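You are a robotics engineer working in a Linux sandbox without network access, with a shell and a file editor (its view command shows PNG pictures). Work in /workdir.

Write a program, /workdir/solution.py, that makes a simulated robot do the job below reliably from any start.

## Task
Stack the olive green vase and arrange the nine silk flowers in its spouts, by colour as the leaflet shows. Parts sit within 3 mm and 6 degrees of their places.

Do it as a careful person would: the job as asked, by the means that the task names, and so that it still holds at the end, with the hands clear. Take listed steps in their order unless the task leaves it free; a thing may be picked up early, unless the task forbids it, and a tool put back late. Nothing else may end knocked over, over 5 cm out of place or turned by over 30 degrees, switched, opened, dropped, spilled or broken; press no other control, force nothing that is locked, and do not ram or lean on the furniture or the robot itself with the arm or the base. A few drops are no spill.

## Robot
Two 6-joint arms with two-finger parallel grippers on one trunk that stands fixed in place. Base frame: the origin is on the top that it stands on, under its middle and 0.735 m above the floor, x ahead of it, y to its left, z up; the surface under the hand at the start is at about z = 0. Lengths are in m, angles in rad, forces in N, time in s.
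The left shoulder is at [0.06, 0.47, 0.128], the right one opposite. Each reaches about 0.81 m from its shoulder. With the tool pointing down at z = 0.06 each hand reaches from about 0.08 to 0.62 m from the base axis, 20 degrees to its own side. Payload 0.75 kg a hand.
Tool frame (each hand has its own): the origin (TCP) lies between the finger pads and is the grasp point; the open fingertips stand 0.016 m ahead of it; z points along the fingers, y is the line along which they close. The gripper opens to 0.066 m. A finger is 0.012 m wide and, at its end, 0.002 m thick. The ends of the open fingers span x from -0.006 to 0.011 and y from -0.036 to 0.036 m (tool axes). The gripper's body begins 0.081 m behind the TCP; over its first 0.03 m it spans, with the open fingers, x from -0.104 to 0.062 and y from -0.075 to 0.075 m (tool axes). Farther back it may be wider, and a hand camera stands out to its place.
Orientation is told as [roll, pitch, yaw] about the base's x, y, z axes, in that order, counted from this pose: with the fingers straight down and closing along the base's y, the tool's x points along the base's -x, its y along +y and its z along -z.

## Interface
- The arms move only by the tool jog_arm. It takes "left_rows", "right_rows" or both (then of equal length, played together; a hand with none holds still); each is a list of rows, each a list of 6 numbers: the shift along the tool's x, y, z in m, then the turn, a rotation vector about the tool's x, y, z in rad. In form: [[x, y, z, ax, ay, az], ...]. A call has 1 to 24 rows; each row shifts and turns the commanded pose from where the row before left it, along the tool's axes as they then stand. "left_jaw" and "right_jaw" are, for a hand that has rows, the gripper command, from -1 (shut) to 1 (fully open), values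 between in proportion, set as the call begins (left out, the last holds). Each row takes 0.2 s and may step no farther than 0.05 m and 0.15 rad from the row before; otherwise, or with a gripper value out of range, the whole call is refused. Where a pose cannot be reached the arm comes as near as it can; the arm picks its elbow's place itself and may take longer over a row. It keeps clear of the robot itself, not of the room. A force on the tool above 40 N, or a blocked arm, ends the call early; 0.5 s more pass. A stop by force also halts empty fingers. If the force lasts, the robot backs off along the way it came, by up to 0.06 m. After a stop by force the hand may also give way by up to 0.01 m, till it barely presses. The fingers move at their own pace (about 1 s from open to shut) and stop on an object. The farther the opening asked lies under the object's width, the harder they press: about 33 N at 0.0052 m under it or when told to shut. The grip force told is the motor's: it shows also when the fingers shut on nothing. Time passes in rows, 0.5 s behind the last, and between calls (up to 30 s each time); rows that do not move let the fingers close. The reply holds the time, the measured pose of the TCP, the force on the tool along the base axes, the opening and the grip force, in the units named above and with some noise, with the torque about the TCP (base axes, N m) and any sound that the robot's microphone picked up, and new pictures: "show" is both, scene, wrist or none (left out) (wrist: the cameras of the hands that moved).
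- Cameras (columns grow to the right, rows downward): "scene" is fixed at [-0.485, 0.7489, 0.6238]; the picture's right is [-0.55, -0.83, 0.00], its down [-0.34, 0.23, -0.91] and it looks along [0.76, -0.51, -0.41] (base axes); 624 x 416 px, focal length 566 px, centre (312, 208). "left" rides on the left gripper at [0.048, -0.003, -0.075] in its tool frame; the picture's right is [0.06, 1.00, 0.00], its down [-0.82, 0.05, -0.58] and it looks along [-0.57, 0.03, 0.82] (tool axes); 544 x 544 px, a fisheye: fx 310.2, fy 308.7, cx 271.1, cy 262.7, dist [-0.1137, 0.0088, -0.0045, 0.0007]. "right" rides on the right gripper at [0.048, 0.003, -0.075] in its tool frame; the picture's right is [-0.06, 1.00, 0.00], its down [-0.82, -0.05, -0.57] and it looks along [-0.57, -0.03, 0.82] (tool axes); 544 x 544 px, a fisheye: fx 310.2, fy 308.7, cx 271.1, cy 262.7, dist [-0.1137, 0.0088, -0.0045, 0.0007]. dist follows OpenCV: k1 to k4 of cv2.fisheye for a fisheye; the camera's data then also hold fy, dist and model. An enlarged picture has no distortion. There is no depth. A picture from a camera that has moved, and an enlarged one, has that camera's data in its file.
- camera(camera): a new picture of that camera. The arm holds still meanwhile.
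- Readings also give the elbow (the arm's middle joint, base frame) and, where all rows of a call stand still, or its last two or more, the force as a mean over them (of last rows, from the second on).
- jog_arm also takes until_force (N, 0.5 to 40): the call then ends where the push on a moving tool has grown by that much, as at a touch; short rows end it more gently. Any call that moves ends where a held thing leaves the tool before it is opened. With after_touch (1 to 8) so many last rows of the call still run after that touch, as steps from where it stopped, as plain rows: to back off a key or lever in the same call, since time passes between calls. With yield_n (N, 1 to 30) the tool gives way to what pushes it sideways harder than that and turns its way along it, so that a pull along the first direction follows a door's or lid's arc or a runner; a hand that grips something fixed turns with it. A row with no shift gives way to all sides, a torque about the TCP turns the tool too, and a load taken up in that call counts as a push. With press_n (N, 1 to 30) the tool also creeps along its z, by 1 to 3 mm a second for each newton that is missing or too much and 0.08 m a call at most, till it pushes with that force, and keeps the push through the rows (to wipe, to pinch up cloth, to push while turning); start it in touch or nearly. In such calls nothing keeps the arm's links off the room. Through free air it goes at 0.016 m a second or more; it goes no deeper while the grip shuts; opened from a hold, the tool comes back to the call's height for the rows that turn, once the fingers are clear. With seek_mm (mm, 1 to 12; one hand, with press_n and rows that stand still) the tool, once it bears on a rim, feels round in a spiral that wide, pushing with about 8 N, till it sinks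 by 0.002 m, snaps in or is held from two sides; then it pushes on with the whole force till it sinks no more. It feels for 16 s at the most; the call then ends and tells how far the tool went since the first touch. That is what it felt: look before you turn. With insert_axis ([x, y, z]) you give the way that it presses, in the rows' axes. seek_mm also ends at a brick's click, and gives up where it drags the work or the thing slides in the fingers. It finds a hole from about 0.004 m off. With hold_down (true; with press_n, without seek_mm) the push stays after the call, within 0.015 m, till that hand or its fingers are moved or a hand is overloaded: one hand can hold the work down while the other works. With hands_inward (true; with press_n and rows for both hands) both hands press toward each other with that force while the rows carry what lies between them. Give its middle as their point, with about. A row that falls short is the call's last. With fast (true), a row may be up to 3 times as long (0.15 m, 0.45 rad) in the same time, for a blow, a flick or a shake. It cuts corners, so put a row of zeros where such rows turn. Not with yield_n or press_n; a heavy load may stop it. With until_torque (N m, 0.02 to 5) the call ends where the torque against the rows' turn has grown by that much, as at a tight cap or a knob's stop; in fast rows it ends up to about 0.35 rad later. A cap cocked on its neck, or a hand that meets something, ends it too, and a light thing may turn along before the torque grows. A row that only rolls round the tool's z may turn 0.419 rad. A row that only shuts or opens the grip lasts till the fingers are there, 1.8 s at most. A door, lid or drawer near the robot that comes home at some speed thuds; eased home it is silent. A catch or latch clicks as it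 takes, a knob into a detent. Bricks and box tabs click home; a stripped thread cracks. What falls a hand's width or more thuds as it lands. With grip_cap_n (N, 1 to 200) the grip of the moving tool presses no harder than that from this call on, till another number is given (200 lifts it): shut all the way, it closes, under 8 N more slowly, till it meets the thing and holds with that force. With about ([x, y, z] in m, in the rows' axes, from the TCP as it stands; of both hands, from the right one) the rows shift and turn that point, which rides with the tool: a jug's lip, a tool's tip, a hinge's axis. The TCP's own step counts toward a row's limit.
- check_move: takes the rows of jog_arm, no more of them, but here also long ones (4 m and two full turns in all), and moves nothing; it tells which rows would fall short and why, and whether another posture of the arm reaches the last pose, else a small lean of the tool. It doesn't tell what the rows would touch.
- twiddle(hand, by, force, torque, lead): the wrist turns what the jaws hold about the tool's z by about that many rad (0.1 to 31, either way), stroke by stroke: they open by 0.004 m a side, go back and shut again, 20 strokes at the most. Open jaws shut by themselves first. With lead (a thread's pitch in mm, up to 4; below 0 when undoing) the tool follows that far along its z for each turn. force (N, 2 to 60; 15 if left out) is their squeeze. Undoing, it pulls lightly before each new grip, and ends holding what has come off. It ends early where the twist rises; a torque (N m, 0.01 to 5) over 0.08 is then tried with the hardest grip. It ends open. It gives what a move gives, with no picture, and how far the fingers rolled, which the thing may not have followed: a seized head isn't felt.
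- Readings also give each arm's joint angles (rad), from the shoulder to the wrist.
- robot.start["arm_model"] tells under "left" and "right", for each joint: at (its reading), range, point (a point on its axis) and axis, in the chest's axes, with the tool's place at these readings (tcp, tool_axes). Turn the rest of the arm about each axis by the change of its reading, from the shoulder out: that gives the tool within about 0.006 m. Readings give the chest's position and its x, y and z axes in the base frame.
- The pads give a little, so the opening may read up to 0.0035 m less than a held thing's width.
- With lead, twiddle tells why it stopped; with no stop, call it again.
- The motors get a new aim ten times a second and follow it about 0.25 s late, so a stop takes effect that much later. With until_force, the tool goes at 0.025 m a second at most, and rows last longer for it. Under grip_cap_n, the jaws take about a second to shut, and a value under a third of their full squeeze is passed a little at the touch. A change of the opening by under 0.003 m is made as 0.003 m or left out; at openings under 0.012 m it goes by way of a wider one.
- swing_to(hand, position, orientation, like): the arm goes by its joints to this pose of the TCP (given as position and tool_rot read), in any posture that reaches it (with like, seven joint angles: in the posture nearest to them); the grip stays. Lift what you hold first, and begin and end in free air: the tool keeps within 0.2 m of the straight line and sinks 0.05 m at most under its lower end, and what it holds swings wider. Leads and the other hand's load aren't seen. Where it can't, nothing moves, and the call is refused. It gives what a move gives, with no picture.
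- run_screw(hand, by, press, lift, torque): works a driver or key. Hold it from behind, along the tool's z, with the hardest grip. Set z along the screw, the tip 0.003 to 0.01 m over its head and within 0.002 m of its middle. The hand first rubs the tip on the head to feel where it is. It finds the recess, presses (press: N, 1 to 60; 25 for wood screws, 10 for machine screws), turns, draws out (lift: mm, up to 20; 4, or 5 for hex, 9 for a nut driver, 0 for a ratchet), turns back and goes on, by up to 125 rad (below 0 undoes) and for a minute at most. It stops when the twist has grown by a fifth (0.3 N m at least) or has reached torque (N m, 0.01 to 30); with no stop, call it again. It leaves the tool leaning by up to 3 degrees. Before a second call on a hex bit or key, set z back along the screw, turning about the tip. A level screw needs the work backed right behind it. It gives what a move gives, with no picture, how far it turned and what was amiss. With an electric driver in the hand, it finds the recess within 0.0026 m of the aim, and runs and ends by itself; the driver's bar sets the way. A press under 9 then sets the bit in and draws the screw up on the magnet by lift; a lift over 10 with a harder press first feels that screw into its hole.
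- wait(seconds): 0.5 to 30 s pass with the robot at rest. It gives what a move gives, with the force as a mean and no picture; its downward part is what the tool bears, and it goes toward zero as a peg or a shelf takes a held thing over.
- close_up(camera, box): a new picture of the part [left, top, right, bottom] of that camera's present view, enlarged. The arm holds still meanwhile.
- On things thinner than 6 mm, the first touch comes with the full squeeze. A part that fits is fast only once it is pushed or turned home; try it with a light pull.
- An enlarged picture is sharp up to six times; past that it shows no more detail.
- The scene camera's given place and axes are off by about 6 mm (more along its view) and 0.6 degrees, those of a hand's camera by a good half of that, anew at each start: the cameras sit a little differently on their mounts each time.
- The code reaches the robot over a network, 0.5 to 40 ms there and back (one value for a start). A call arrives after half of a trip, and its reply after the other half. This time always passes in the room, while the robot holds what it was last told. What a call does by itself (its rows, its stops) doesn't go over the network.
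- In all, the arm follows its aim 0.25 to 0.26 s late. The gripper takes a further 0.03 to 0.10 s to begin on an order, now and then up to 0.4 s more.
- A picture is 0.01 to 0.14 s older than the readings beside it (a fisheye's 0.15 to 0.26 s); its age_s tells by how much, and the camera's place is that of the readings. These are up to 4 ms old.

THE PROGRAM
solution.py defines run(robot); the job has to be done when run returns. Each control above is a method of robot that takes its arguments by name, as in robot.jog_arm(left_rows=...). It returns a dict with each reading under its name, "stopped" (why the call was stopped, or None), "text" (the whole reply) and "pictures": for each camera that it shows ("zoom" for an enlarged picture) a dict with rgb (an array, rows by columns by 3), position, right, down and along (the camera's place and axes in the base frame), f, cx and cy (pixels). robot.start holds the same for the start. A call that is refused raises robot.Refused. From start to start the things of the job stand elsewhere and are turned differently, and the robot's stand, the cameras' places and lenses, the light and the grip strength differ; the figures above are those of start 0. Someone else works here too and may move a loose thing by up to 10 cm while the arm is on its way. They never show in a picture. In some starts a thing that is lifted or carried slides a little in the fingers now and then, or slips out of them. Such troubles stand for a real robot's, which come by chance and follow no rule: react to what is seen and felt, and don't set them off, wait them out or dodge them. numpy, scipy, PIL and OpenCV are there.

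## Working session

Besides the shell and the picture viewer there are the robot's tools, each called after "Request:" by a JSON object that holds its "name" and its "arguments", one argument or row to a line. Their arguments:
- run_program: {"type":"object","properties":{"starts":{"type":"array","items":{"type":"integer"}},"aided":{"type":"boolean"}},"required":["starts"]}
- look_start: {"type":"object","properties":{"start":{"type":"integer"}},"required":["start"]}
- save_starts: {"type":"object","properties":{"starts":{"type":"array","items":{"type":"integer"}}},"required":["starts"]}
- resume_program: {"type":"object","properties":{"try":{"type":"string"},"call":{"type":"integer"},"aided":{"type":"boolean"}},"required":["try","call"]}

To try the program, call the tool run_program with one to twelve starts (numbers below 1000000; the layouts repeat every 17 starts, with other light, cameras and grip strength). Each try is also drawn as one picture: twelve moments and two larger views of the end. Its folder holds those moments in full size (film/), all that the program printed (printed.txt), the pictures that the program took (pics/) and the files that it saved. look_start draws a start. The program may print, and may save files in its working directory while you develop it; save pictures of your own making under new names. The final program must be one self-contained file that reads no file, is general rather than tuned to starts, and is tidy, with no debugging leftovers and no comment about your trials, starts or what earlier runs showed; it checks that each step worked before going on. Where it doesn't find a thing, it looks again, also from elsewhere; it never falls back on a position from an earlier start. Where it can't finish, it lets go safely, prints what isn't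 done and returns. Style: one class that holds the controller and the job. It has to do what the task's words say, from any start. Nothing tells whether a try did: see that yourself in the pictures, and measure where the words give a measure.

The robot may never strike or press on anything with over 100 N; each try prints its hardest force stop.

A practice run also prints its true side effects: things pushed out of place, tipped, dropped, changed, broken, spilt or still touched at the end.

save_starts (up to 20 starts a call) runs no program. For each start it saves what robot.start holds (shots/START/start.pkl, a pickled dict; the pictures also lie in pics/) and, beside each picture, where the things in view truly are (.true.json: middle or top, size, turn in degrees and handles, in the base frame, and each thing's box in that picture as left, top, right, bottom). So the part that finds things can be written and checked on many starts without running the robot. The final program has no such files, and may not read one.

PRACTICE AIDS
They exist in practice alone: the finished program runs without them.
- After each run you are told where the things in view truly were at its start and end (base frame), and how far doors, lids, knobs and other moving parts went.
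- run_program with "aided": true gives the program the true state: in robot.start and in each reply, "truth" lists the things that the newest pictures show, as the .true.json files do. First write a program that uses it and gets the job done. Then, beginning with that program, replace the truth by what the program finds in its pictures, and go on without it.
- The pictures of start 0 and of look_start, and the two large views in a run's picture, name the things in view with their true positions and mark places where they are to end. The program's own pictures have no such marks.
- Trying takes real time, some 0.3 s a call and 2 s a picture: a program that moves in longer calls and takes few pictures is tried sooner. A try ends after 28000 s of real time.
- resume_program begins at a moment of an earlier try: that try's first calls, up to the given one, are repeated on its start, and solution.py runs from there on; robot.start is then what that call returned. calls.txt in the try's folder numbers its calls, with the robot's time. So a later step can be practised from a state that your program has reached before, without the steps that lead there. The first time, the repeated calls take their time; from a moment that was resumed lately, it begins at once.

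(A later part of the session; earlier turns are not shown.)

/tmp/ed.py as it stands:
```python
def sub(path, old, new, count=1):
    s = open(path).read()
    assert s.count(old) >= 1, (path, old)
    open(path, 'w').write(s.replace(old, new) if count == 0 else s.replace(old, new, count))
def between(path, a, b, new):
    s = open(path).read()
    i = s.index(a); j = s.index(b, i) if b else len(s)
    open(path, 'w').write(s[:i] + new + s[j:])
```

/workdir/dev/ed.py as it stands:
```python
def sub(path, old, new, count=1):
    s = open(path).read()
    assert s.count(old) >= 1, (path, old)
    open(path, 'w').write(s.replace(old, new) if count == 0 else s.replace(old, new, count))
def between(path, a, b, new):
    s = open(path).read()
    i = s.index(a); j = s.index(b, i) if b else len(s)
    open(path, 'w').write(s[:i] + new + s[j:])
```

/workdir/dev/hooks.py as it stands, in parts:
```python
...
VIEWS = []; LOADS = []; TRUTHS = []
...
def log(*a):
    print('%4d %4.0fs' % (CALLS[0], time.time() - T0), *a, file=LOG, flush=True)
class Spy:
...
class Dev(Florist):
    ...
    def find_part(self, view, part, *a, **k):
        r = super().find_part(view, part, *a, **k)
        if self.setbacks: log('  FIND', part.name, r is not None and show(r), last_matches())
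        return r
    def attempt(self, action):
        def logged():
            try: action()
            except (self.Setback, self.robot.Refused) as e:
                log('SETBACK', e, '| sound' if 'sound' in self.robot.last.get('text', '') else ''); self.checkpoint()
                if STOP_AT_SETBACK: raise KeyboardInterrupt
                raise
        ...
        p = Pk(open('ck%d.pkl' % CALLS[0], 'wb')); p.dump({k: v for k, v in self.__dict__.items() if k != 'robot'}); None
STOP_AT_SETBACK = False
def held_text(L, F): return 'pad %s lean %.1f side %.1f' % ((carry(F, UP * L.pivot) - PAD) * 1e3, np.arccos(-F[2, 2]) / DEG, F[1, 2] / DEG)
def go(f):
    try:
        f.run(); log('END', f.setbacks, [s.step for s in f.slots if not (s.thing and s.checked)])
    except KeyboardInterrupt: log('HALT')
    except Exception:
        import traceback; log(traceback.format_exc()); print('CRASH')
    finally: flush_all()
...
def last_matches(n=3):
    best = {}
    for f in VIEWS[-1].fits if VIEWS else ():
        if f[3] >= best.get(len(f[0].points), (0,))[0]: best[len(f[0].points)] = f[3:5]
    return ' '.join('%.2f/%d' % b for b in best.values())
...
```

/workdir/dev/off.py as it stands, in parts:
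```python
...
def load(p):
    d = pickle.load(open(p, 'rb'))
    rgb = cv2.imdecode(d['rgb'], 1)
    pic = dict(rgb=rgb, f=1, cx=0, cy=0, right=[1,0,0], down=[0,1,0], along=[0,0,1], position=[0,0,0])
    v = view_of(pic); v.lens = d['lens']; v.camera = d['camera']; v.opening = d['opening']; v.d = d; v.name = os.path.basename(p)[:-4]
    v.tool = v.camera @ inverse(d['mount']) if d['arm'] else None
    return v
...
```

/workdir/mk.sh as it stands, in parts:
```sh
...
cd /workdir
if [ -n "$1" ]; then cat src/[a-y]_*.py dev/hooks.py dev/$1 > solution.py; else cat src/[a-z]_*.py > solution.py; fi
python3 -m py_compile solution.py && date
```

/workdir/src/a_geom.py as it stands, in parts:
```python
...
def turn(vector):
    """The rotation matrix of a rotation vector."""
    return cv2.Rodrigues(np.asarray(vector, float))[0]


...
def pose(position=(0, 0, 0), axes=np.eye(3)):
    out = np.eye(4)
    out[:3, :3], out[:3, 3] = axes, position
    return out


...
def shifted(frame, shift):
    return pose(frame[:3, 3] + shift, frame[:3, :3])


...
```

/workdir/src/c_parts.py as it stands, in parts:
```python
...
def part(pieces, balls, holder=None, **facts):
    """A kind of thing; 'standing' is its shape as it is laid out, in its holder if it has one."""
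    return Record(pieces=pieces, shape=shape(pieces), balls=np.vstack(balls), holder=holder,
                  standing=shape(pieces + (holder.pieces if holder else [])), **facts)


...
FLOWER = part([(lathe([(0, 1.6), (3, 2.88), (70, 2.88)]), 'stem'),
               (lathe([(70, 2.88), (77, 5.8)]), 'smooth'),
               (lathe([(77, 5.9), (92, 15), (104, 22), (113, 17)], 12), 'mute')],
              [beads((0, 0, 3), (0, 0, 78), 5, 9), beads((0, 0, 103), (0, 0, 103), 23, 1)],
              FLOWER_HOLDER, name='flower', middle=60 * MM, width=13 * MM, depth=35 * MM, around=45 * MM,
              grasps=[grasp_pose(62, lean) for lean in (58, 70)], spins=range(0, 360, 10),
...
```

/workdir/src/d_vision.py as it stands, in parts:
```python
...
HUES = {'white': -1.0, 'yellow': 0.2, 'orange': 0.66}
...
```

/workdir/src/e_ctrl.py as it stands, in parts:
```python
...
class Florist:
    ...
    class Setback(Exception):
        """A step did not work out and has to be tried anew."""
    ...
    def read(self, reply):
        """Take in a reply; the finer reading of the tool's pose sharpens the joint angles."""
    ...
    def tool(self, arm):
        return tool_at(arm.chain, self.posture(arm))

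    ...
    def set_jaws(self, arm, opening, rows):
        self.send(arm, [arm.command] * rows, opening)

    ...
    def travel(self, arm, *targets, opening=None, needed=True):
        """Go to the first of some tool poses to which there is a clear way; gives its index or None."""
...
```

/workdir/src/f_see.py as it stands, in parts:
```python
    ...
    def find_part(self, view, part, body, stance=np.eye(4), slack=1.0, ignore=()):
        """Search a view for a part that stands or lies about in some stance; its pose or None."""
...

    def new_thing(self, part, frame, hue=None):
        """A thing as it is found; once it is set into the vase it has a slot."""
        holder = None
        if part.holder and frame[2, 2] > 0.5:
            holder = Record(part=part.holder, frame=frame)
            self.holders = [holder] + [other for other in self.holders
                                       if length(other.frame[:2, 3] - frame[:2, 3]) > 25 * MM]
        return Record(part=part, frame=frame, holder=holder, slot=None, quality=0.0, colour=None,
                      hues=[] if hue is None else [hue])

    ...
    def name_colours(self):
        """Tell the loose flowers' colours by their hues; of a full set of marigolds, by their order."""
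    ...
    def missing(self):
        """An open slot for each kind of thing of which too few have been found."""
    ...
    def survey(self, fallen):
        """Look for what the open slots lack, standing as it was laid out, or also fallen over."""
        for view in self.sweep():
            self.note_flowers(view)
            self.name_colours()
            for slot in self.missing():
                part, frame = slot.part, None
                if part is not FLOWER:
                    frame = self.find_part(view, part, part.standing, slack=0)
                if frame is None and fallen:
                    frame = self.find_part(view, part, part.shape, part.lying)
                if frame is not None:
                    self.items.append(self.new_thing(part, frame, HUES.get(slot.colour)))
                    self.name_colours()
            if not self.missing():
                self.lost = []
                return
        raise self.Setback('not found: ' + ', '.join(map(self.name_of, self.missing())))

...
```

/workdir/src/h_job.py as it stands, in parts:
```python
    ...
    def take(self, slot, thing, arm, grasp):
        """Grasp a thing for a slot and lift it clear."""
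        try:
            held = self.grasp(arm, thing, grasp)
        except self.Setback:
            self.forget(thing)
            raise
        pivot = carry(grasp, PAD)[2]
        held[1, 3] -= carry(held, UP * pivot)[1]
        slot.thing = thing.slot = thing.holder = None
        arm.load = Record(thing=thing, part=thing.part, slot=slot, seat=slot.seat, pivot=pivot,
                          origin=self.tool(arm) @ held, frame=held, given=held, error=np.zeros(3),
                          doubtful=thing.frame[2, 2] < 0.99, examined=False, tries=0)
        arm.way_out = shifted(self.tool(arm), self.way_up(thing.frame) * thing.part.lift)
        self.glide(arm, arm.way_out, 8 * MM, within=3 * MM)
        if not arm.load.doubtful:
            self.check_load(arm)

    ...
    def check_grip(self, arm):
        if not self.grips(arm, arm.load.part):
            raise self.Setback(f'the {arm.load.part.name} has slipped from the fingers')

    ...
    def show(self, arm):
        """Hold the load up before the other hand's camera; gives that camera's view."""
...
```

View /tmp/m.png

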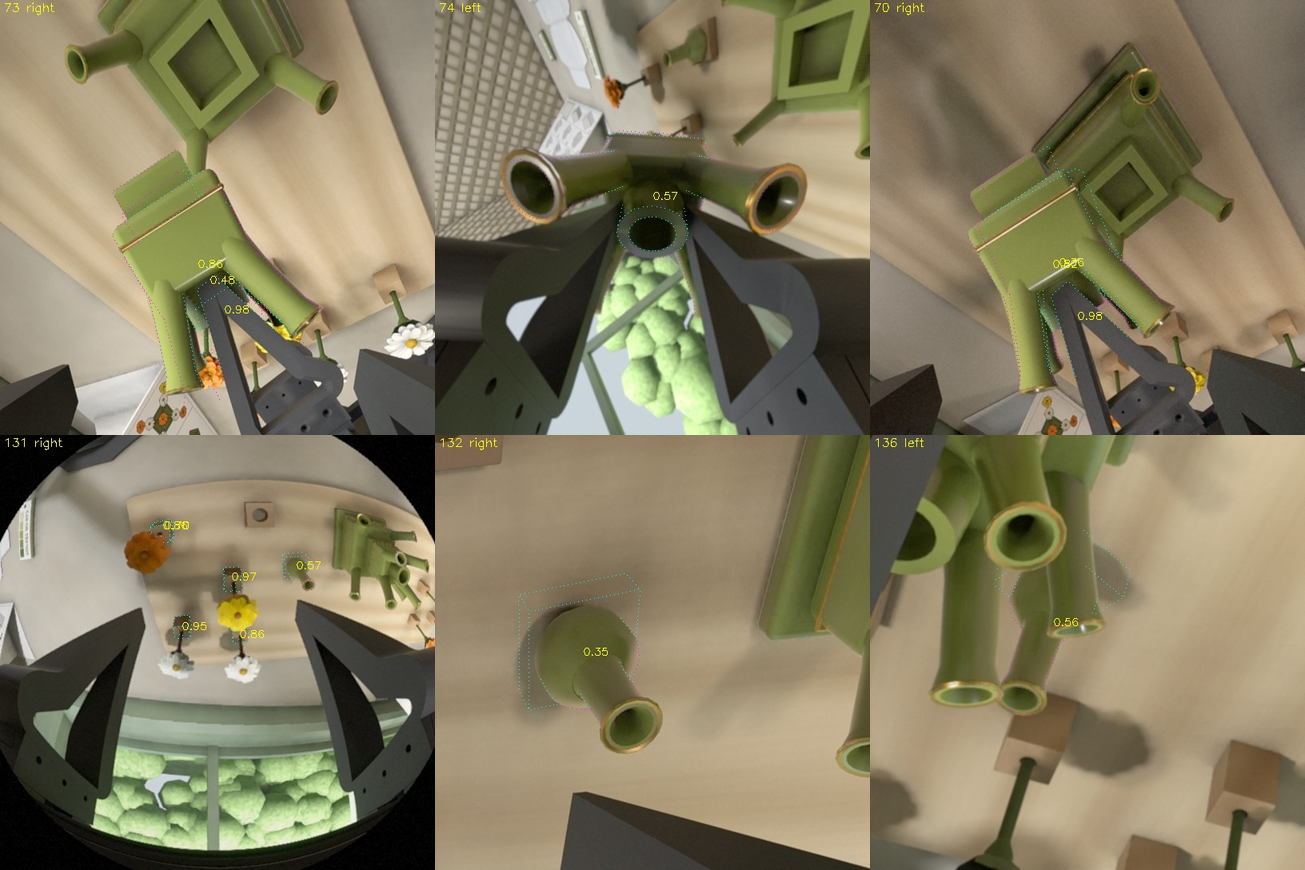

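```bash
cd /workdir && python3 - <<'E'
exec(open('/workdir/dev/ed.py').read())
p = 'src/f_see.py'
between(p, "                part, frame = slot.part, None", "            if not self.missing():", '''                part = slot.part
                body = part.shape if fallen else part.standing
                frame = None if part is FLOWER else self.find_part(view, part, body, slack=0)
                if frame is None and fallen:
                    frame = self.find_part(view, part, body, part.lying)
                if frame is not None:
                    self.items.append(self.new_thing(part, frame, not fallen, HUES.get(slot.colour)))
                    self.name_colours()
''')
sub(p, "def new_thing(self, part, frame, hue=None):", "def new_thing(self, part, frame, in_holder=True, hue=None):")
sub(p, "if part.holder and frame[2, 2] > 0.5:", "if part.holder and in_holder:")
sub(p, "        raise self.Setback('not found: '", "        self.setbacks += 3\n        raise self.Setback('not found: '")
p = 'src/h_job.py'
sub(p, "        slot.thing = thing.slot = thing.holder = None\n", "        astray = thing.frame[2, 2] < 0.99 or bool(thing.part.holder and not thing.holder)\n        slot.thing = thing.slot = thing.holder = None\n")
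sub(p, "doubtful=thing.frame[2, 2] < 0.99,", "doubtful=astray,")
sub(p, "        if not arm.load.doubtful:\n", "        if not astray:\n")
sub('dev/hooks.py', "if STOP_AT_SETBACK: raise", "if self.setbacks >= STOP_AT_SETBACK: raise")
sub('dev/hooks.py', "STOP_AT_SETBACK = False", "STOP_AT_SETBACK = 4")
sub('dev/hooks.py', "if self.setbacks: log('  FIND', part.name, r is not None and show(r), last_matches())", "if self.setbacks and (r is not None or view is not VIEWS[-1]): log('  FIND', part.name, r is not None and show(r), last_matches())")
E
cat > dev/t7.py <<'E'
# fault injection: drops with a sideways swing
class Faulty(Dev):
    dropped = set()
    def set_in(self, arm):
        L = arm.load
        if L.slot.step not in self.dropped and L.slot.step in (3, 4):
            self.dropped.add(L.slot.step)
            t = shifted(self.tool(arm), np.array([0.0, 0, 0.02]) + (np.array([0.09, 0.09, 0]) if L.slot.step == 3 else np.array([0.07, -0.2, 0.05])))
            self.travel(arm, t @ pose(axes=turn([0, 0.5 * (L.slot.step == 3), 0])))
            self.set_jaws(arm, 0.03, 3); self.set_jaws(arm, 0, 4); log('DROPPED')
            self.check_grip(arm)
        super().set_in(arm)
    def take(self, slot, *a):
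        if slot.step == 5: raise KeyboardInterrupt
        super().take(slot, *a)
def run(robot):
    go(Faulty(Spy(robot)))
E
./mk.sh t7.py
```

```text
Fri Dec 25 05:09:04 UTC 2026
```

Request:
{"name": "run_program", "arguments": {
  "starts": [36,38],
  "aided": true
}}

```text
start 36: the program ran to its end; ended at 292 s after 165 calls; force stops 0; side effects: none; picture: runs/030_start36/film.png
truly, at the start (base frame, m): vase tier middle [0.186, 0.137, 0.057], turned -78.0 degrees; vase neck middle [0.254, -0.206, 0.047], turned -78.0 degrees; silk marigold middle [0.344, 0.309, 0.067], turned -78.0 degrees; silk marigold middle [0.362, -0.229, 0.067], turned -78.0 degrees; silk marigold middle [0.292, -0.336, 0.067], turned -78.0 degrees; silk marigold middle [0.281, 0.198, 0.067], turned -78.0 degrees; silk daisy middle [0.458, -0.301, 0.067], turned -78.0 degrees; silk daisy middle [0.158, 0.269, 0.067], turned -78.0 degrees; silk daisy middle [0.251, 0.289, 0.067], turned -78.0 degrees; silk daisy middle [0.458, -0.205, 0.067], turned -78.0 degrees; silk marigold middle [0.373, 0.218, 0.067], turned -78.0 degrees; spouted vase middle [0.252, -0.028, 0.059], turned -78.0 degrees; flower kit board middle [0.335, -0.01, 0.02], turned -78.0 degrees
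truly, at the end (base frame, m): vase tier middle [0.253, -0.028, 0.115], turned -78.0 degrees; vase neck middle [0.368, -0.092, 0.025], turned -35.0 degrees; silk marigold middle [0.344, 0.309, 0.067], turned -78.0 degrees; silk marigold middle [0.362, -0.229, 0.067], turned -78.0 degrees; silk marigold middle [0.292, -0.336, 0.067], turned -78.0 degrees; silk marigold middle [0.281, 0.198, 0.067], turned -78.0 degrees; silk daisy middle [0.458, -0.301, 0.067], turned -78.0 degrees; silk daisy middle [0.158, 0.269, 0.067], turned -78.0 degrees; silk daisy middle [0.251, 0.289, 0.067], turned -78.0 degrees; silk daisy middle [0.458, -0.205, 0.067], turned -78.0 degrees; silk marigold middle [0.373, 0.218, 0.067], turned -78.0 degrees; flower kit board middle [0.335, -0.01, 0.02], turned -78.0 degrees; spouted vase middle [0.252, -0.028, 0.059], turned -78.0 degrees; colour fan deck middle [0.25, -0.625, 0.009], turned -4.0 degrees
Setback: the vase neck has slipped from the fingers
Setback: the left arm cannot reach its aim
Setback: the left arm cannot reach its aim
Setback: the left arm cannot reach its aim

start 38: the program ran to its end; ended at 432 s after 248 calls; force stops 0; side effects: none; picture: runs/030_start38/film.png
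truly, at the start (base frame, m): vase tier middle [0.186, 0.137, 0.057], turned -78.0 degrees; vase neck middle [0.254, -0.206, 0.047], turned -78.0 degrees; silk marigold middle [0.344, 0.309, 0.067], turned -78.0 degrees; silk marigold middle [0.362, -0.229, 0.067], turned -78.0 degrees; silk marigold middle [0.292, -0.336, 0.067], turned -78.0 degrees; silk marigold middle [0.281, 0.198, 0.067], turned -78.0 degrees; silk daisy middle [0.458, -0.301, 0.067], turned -78.0 degrees; silk daisy middle [0.158, 0.269, 0.067], turned -78.0 degrees; silk daisy middle [0.251, 0.289, 0.067], turned -78.0 degrees; silk daisy middle [0.458, -0.205, 0.067], turned -78.0 degrees; silk marigold middle [0.373, 0.218, 0.067], turned -78.0 degrees; spouted vase middle [0.252, -0.028, 0.059], turned -78.0 degrees; flower kit board middle [0.335, -0.01, 0.02], turned -78.0 degrees; leaflet middle [0.549, 0.514, 0.133], turned -82.0 degrees
truly, at the end (base frame, m): vase tier middle [0.253, -0.028, 0.115], turned -78.0 degrees; vase neck middle [0.253, -0.028, 0.161], turned -37.0 degrees; silk marigold middle [0.435, 0.093, 0.023], turned -106.0 degrees; silk marigold middle [0.362, -0.229, 0.067], turned -78.0 degrees; silk marigold middle [0.292, -0.336, 0.067], turned -78.0 degrees; silk marigold middle [0.281, 0.198, 0.067], turned -78.0 degrees; silk daisy middle [0.458, -0.301, 0.067], turned -78.0 degrees; silk daisy middle [0.158, 0.269, 0.067], turned -78.0 degrees; silk daisy middle [0.251, 0.289, 0.067], turned -78.0 degrees; silk daisy middle [0.458, -0.205, 0.067], turned -78.0 degrees; silk marigold middle [0.373, 0.218, 0.067], turned -78.0 degrees; colour fan deck middle [0.25, -0.625, 0.009], turned -4.0 degrees; leaflet middle [0.549, 0.514, 0.133], turned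 -82.0 degrees; spouted vase middle [0.252, -0.028, 0.059], turned -78.0 degrees
Setback: the vase neck has slipped from the fingers
Setback: the flower has slipped from the fingers
```

```bash
cd /workdir && for s in 36 38; do awk '/CHOSE 3/{p=1} p' runs/030_start$s/log.txt | grep -v "SURVEY" | cut -c1-200 | head -60; done
```

```text
  94  251s CHOSE 3 right None slot [  0.    0.  114.1] thing [ 250.2 -199.4   10. ]
  98  263s   LOCATE [ 251.  -207.6    9.8] yaw 11.9 tilt 0.3 0.74/252 
 101  269s   LOCATE [ 251.3 -207.5    9.6] yaw 11.9 tilt 0.3 0.71/330 
 105  274s   LOCATE [ 251.7 -207.6    9.6] yaw 11.8 tilt 0.2 0.78/327 
 112  288s   LOAD pad [-0.1  0.  -0.1] lean 14.0 side 0.3 -> pad [-0.8  0.1 -1. ] lean 14.4 side 1.2 0.78/272 o15.8
 116  301s DROPPED
 116  301s SETBACK the vase neck has slipped from the fingers 
 121  314s   FIND vase neck False 0.35/148
 122  318s   FIND vase neck False 0.64/212
 125  328s   FIND vase neck False 0.38/113
 125  329s   FIND vase neck False 0.38/113
 129  344s   FIND vase neck False 0.50/76
 130  349s   FIND vase neck [ 342.8 -124.2   24.4] yaw 171.4 tilt 94.3 0.77/132
 130  349s CHOSE 3 left None slot [  0.    0.  114.1] thing [ 342.8 -124.2   24.4]
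 133  361s   LOCATE [ 336.7 -125.2   26.4] yaw 156.4 tilt 95.2 0.84/159 neck [368, -92, 25] z[-4, 53] y-35 t99
 135  363s SETBACK the left arm cannot reach its aim 
 139  377s   FIND vase neck False 0.51/78
 140  383s   FIND vase neck [ 345.  -126.6   25.5] yaw 171.7 tilt 94.3 0.78/133
 140  383s CHOSE 3 left None slot [  0.    0.  114.1] thing [ 345.  -126.6   25.5]
 143  394s   LOCATE [ 337.7 -125.5   26.6] yaw 156.7 tilt 95.0 0.87/159 neck [368, -92, 25] z[-4, 53] y-35 t99
 145  397s SETBACK the left arm cannot reach its aim 
 149  412s   FIND vase neck False 0.49/80
 150  416s   FIND vase neck [ 342.1 -125.4   26.4] yaw 170.4 tilt 94.1 0.79/133
 150  416s CHOSE 3 left None slot [  0.    0.  114.1] thing [ 342.1 -125.4   26.4]
 153  427s   LOCATE [ 335.9 -127.    25.6] yaw 152.4 tilt 93.7 0.78/158 neck [368, -92, 25] z[-4, 53] y-35 t99
 155  430s SETBACK the left arm cannot reach its aim 
 159  445s   FIND vase neck False 0.49/80
 160  449s   FIND vase neck [ 343.2 -125.4   25.5] yaw 171.9 tilt 94.4 0.78/132
 160  450s CHOSE 3 left None slot [  0.    0.  114.1] thing [ 343.2 -125.4   25.5]
 163  461s   LOCATE [ 337.  -125.4   26.7] yaw 156.7 tilt 95.3 0.87/160 neck [368, -92, 25] z[-4, 53] y-35 t99
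 165  464s SETBACK the left arm cannot reach its aim 
 165  464s HALT
 103  268s CHOSE 3 right None slot [  0.    0.  114.1] thing [ 257.1 -202.4   10. ]
 107  282s   LOCATE [ 253.2 -203.8    9. ] yaw 13.1 tilt 0.5 0.76/245 
 110  288s   LOCATE [ 253.4 -203.9    9. ] yaw 13.1 tilt 0.5 0.74/325 
 116  294s   LOCATE [ 253.4 -203.1    8.5] yaw 13.3 tilt 0.0 0.74/330 
 123  309s   LOAD pad [ 0.3  0.  -0.2] lean 13.8 side -0.4 -> pad [-0.1  0.3 -0.6] lean 14.0 side 1.1 0.85/255 o15.6
 127  325s DROPPED
 127  325s SETBACK the vase neck has slipped from the fingers 
 132  339s   FIND vase neck [ 328.5 -132.4   10. ] yaw 9.8 tilt 0.0 0.76/143
 132  339s CHOSE 3 right None slot [  0.    0.  114.1] thing [ 328.5 -132.4   10. ]
 134  346s   LOCATE [ 329.1 -131.4   11.5] yaw 1.3 tilt 0.3 0.70/166 
 138  352s   LOCATE [ 328.9 -131.6   11.6] yaw 1.6 tilt 0.3 0.73/230 
 142  358s   LOCATE [ 329.2 -130.8   10.9] yaw 1.1 tilt 0.6 0.64/244 
 152  392s   SHOWN neck [270, 198, 322] z[283, 360] y-137 t57 [263.4 231.5 300.2] yaw 9.0 tilt 57.1
 153  396s   EXAMINED pad [ 0.2 -0.   1.2] lean 6.9 side -0.0 -> pad [-0.   0.3  1.2] lean 7.6 side 0.0 0.84/243
 157  420s   LOAD pad [-0.   0.3  1.2] lean 7.6 side 0.0 -> pad [0.3 0.1 0.7] lean 7.4 side -0.1 0.85/248 o15.8
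 158  423s   SIGHT [ 1.   2.  38.8] yaw 0.5 tilt 0.3 0.79/606 neck [251, -28, 202] z[164, 239] y-36 t1
 162  430s   SIGHT [-0.2 -0.  21. ] yaw -0.0 tilt 0.1 0.73/773 neck [253, -29, 183] z[146, 220] y-37 t1
 170  446s   LOWERED True [ 1.6 -0.5 -1. ] err [0. 0. 0.] F [1.3, 2.5, 13.5]
 176  456s   CHECK 3 right 0.6 0.77/733 0.82/113 neck [253, -28, 161] z[124, 198] y-37 t0
 176  457s CHOSE 4 left orange slot [  0.    0.  153.1] thing [338. 312.  10.]
 181  479s   LOCATE [338.3 309.1  11. ] yaw 13.1 tilt 0.7 0.90/184 
 183  482s   LOCATE [338.1 309.3  11.3] yaw 13.2 tilt 0.7 0.91/245 
 187  487s   LOCATE [337.7 309.6  10.7] yaw 13.3 tilt 0.6 0.89/241 
 196  507s   LOAD pad [ 0.5 -0.   0.5] lean 57.8 side 0.1 -> pad [ 0.3 -0.   0.5] lean 57.8 side -0.1 1.00/247 o5.3
 201  527s DROPPED
 201  527s SETBACK the flower has slipped from the fingers 
 248  683s SETBACK not found: orange flower 
 248  683s HALT
```

```bash
cd /workdir && ls && wc -l src/*.py && cat mk.sh && cat src/a_geom.py src/b_shape.py
```

```text
__pycache__
dev
mk.sh
mont.py
pics
runs
shots
solution.py
src
src_026
start0
   77 src/a_geom.py
   81 src/b_shape.py
  199 src/c_parts.py
  341 src/d_vision.py
  307 src/e_ctrl.py
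  247 src/f_see.py
  123 src/g_plan.py
  331 src/h_job.py
   77 src/i_main.py
    4 src/z_run.py
 1787 total
#!/bin/bash
# mk.sh [dev tail]: builds solution.py
cd /workdir
if [ -n "$1" ]; then cat src/[a-y]_*.py dev/hooks.py dev/$1 > solution.py; else cat src/[a-z]_*.py > solution.py; fi
python3 -m py_compile solution.py && date
import itertools
from types import SimpleNamespace as Record

import cv2
import numpy as np
from scipy.linalg import block_diag
from scipy.optimize import least_squares, linear_sum_assignment
from scipy.spatial.transform import Rotation

MM = 1e-3
DEG = np.pi / 180
UP = np.array([0.0, 0.0, 1.0])


# ---------------------------------------------------------------- rigid motions

def unit(v):
    v = np.asarray(v, float)
    return v / (np.linalg.norm(v, axis=-1, keepdims=True) + 1e-15)


def length(v):
    return np.linalg.norm(v, axis=-1)


def turn(vector):
    """The rotation matrix of a rotation vector."""
    return cv2.Rodrigues(np.asarray(vector, float))[0]


def turn_vector(matrix):
    return Rotation.from_matrix(matrix).as_rotvec()


def pose(position=(0, 0, 0), axes=np.eye(3)):
    out = np.eye(4)
    out[:3, :3], out[:3, 3] = axes, position
    return out


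def inverse(frame):
    return pose(-frame[:3, :3].T @ frame[:3, 3], frame[:3, :3].T)


def carry(frame, points):
    """Points given in a frame, told in that frame's parent."""
    return np.asarray(points, float) @ frame[:3, :3].T + frame[:3, 3]


def axes_along(z, x_hint):
    z = unit(z)
    x = unit(np.asarray(x_hint, float) - z * np.dot(x_hint, z))
    return np.stack([x, np.cross(z, x), z], axis=1)


def nudge(frame, twist):
    """A frame shifted and turned along its own axes."""
    return frame @ pose(twist[:3], turn(twist[3:]))


def twist_between(start, end):
    step = inverse(start) @ end
    return np.r_[step[:3, 3], turn_vector(step[:3, :3])]


def shifted(frame, shift):
    return pose(frame[:3, 3] + shift, frame[:3, :3])


def lifted(frame, distance):
    """A frame moved along its own z."""
    return frame @ pose(UP * distance)


def spun(frame, degrees):
    """A frame turned about its own z."""
    return frame @ pose(axes=turn(UP * degrees * DEG))


# ---------------------------------------------------------------- shapes of the parts

def lathe(profile, sides=20):
    """The rings of a round convex body from (height, radius) pairs in mm."""
    angle = np.arange(sides) * 2 * np.pi / sides
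    return np.array([np.c_[r * np.cos(angle), r * np.sin(angle), np.full(sides, z)]
                     for z, r in profile]) * MM


def block(half, low, high, round_by=0.0):
    """The rings of a square block with rounded edges, in mm."""
    signs = np.array([[1, 1], [-1, 1], [-1, -1], [1, -1]], float)
    if not round_by:
        return np.array([np.c_[signs * half, np.full(4, z)] for z in (low, high)]) * MM
    angle = (np.arange(4)[:, None] * 90 + np.array([0, 30, 60, 90])).ravel() * DEG
    corners = np.repeat(signs, 4, axis=0) * (half - round_by)
    rings = []
    for lift in np.array([-80, -55, -28, -0.01, 0.01, 28, 55, 80]) * DEG:
        z = (high - round_by if lift > 0 else low + round_by) + round_by * np.sin(lift)
        reach = round_by * np.cos(lift) * np.c_[np.cos(angle), np.sin(angle)]
        rings.append(np.c_[corners + reach, np.full(16, z)])
    return np.array(rings) * MM


def shape(pieces, spacing=5.0):
    """A shape from convex (rings, kind) pieces; its outline is looked for every so many pixels.

    Kinds: 'green' and 'plain' bodies show outlines and creases, 'smooth' green ones only
    outlines along their length, 'open' ones go on past their first ring and a green 'stem'
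    past its last, 'mute' ones only hide what is behind them; 'mouth' and 'hole' are outlines
    drawn on a face, green or dark inside.
    """
    points, edges, faces, normals, offsets, firsts, kinds, balls = [], [], [], [], [], [], [], []
    point_count = face_count = 0
    for rings, kind in pieces:
        m, n = rings.shape[:2]
        after = np.roll(rings, -1, axis=1)
        walls = np.cross(after[1:] - rings[:-1], rings[1:] - after[:-1]).reshape(-1, 3)
        caps = [np.cross(rings[k], after[k]).sum(0) * sign for k, sign in ((0, -1), (-1, 1))]
        facing = unit(np.vstack([walls, caps]))
        corners = rings.reshape(-1, 3)
        i, j = np.divmod(np.arange(m * n), n)
        below = np.where(i == 0, len(walls), (i - 1) * n + j)
        above = np.where(i == m - 1, len(walls) + 1, i * n + j)
        around = np.c_[i * n + j, i * n + (j + 1) % n, below, above]
        along = np.c_[i * n + j, (i + 1) * n + j, i * n + (j - 1) % n, i * n + j][:-n]
        chosen = {'mute': around[:0], 'smooth': along, 'mouth': around[-n:],
                  'hole': around[-n:], 'open': np.vstack([around[n:], along]),
                  'stem': np.vstack([around[:-n], along])}.get(kind, np.vstack([around, along]))
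        points.append(corners)
        edges.append(chosen[:, :2] + point_count)
        faces.append(chosen[:, 2:] + face_count)
        kinds += [kind] * len(chosen)
        normals.append(facing)
        offsets.append((facing @ corners.T).max(1))
        firsts.append(face_count)
        balls.append(np.r_[corners.mean(0), length(corners - corners.mean(0)).max()])
        point_count, face_count = point_count + len(corners), face_count + len(facing)
    return Record(points=np.vstack(points), edges=np.vstack(edges), faces=np.vstack(faces),
                  kinds=np.array(kinds), normals=np.vstack(normals), offsets=np.hstack(offsets),
                  firsts=np.r_[firsts, face_count], balls=np.array(balls), spacing=spacing)


def crosses(body, eye, ends):
    """For each end, whether the straight way to it from the eye passes through the body."""
    hit = np.zeros(len(ends), bool)
    way = ends - eye
    span = (way * way).sum(1) + 1e-12
    for k, ball in enumerate(body.balls):
        nearest = np.clip(way @ (ball[:3] - eye) / span, 0, 1)
        near = np.flatnonzero(~hit & (length(eye + nearest[:, None] * way - ball[:3]) < ball[3]))
        if len(near):
            part = slice(body.firsts[k], body.firsts[k + 1])
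            rate = way[near] @ body.normals[part].T
            at = (body.offsets[part] - body.normals[part] @ eye) / np.where(rate == 0, 1e-15, rate)
            enter = np.where(rate < 0, at, 0).max(1)
            leave = np.where(rate >= 0, at, 1).min(1)
            hit[near] = np.maximum(enter, 0) < np.minimum(leave, 1)
    return hit
```

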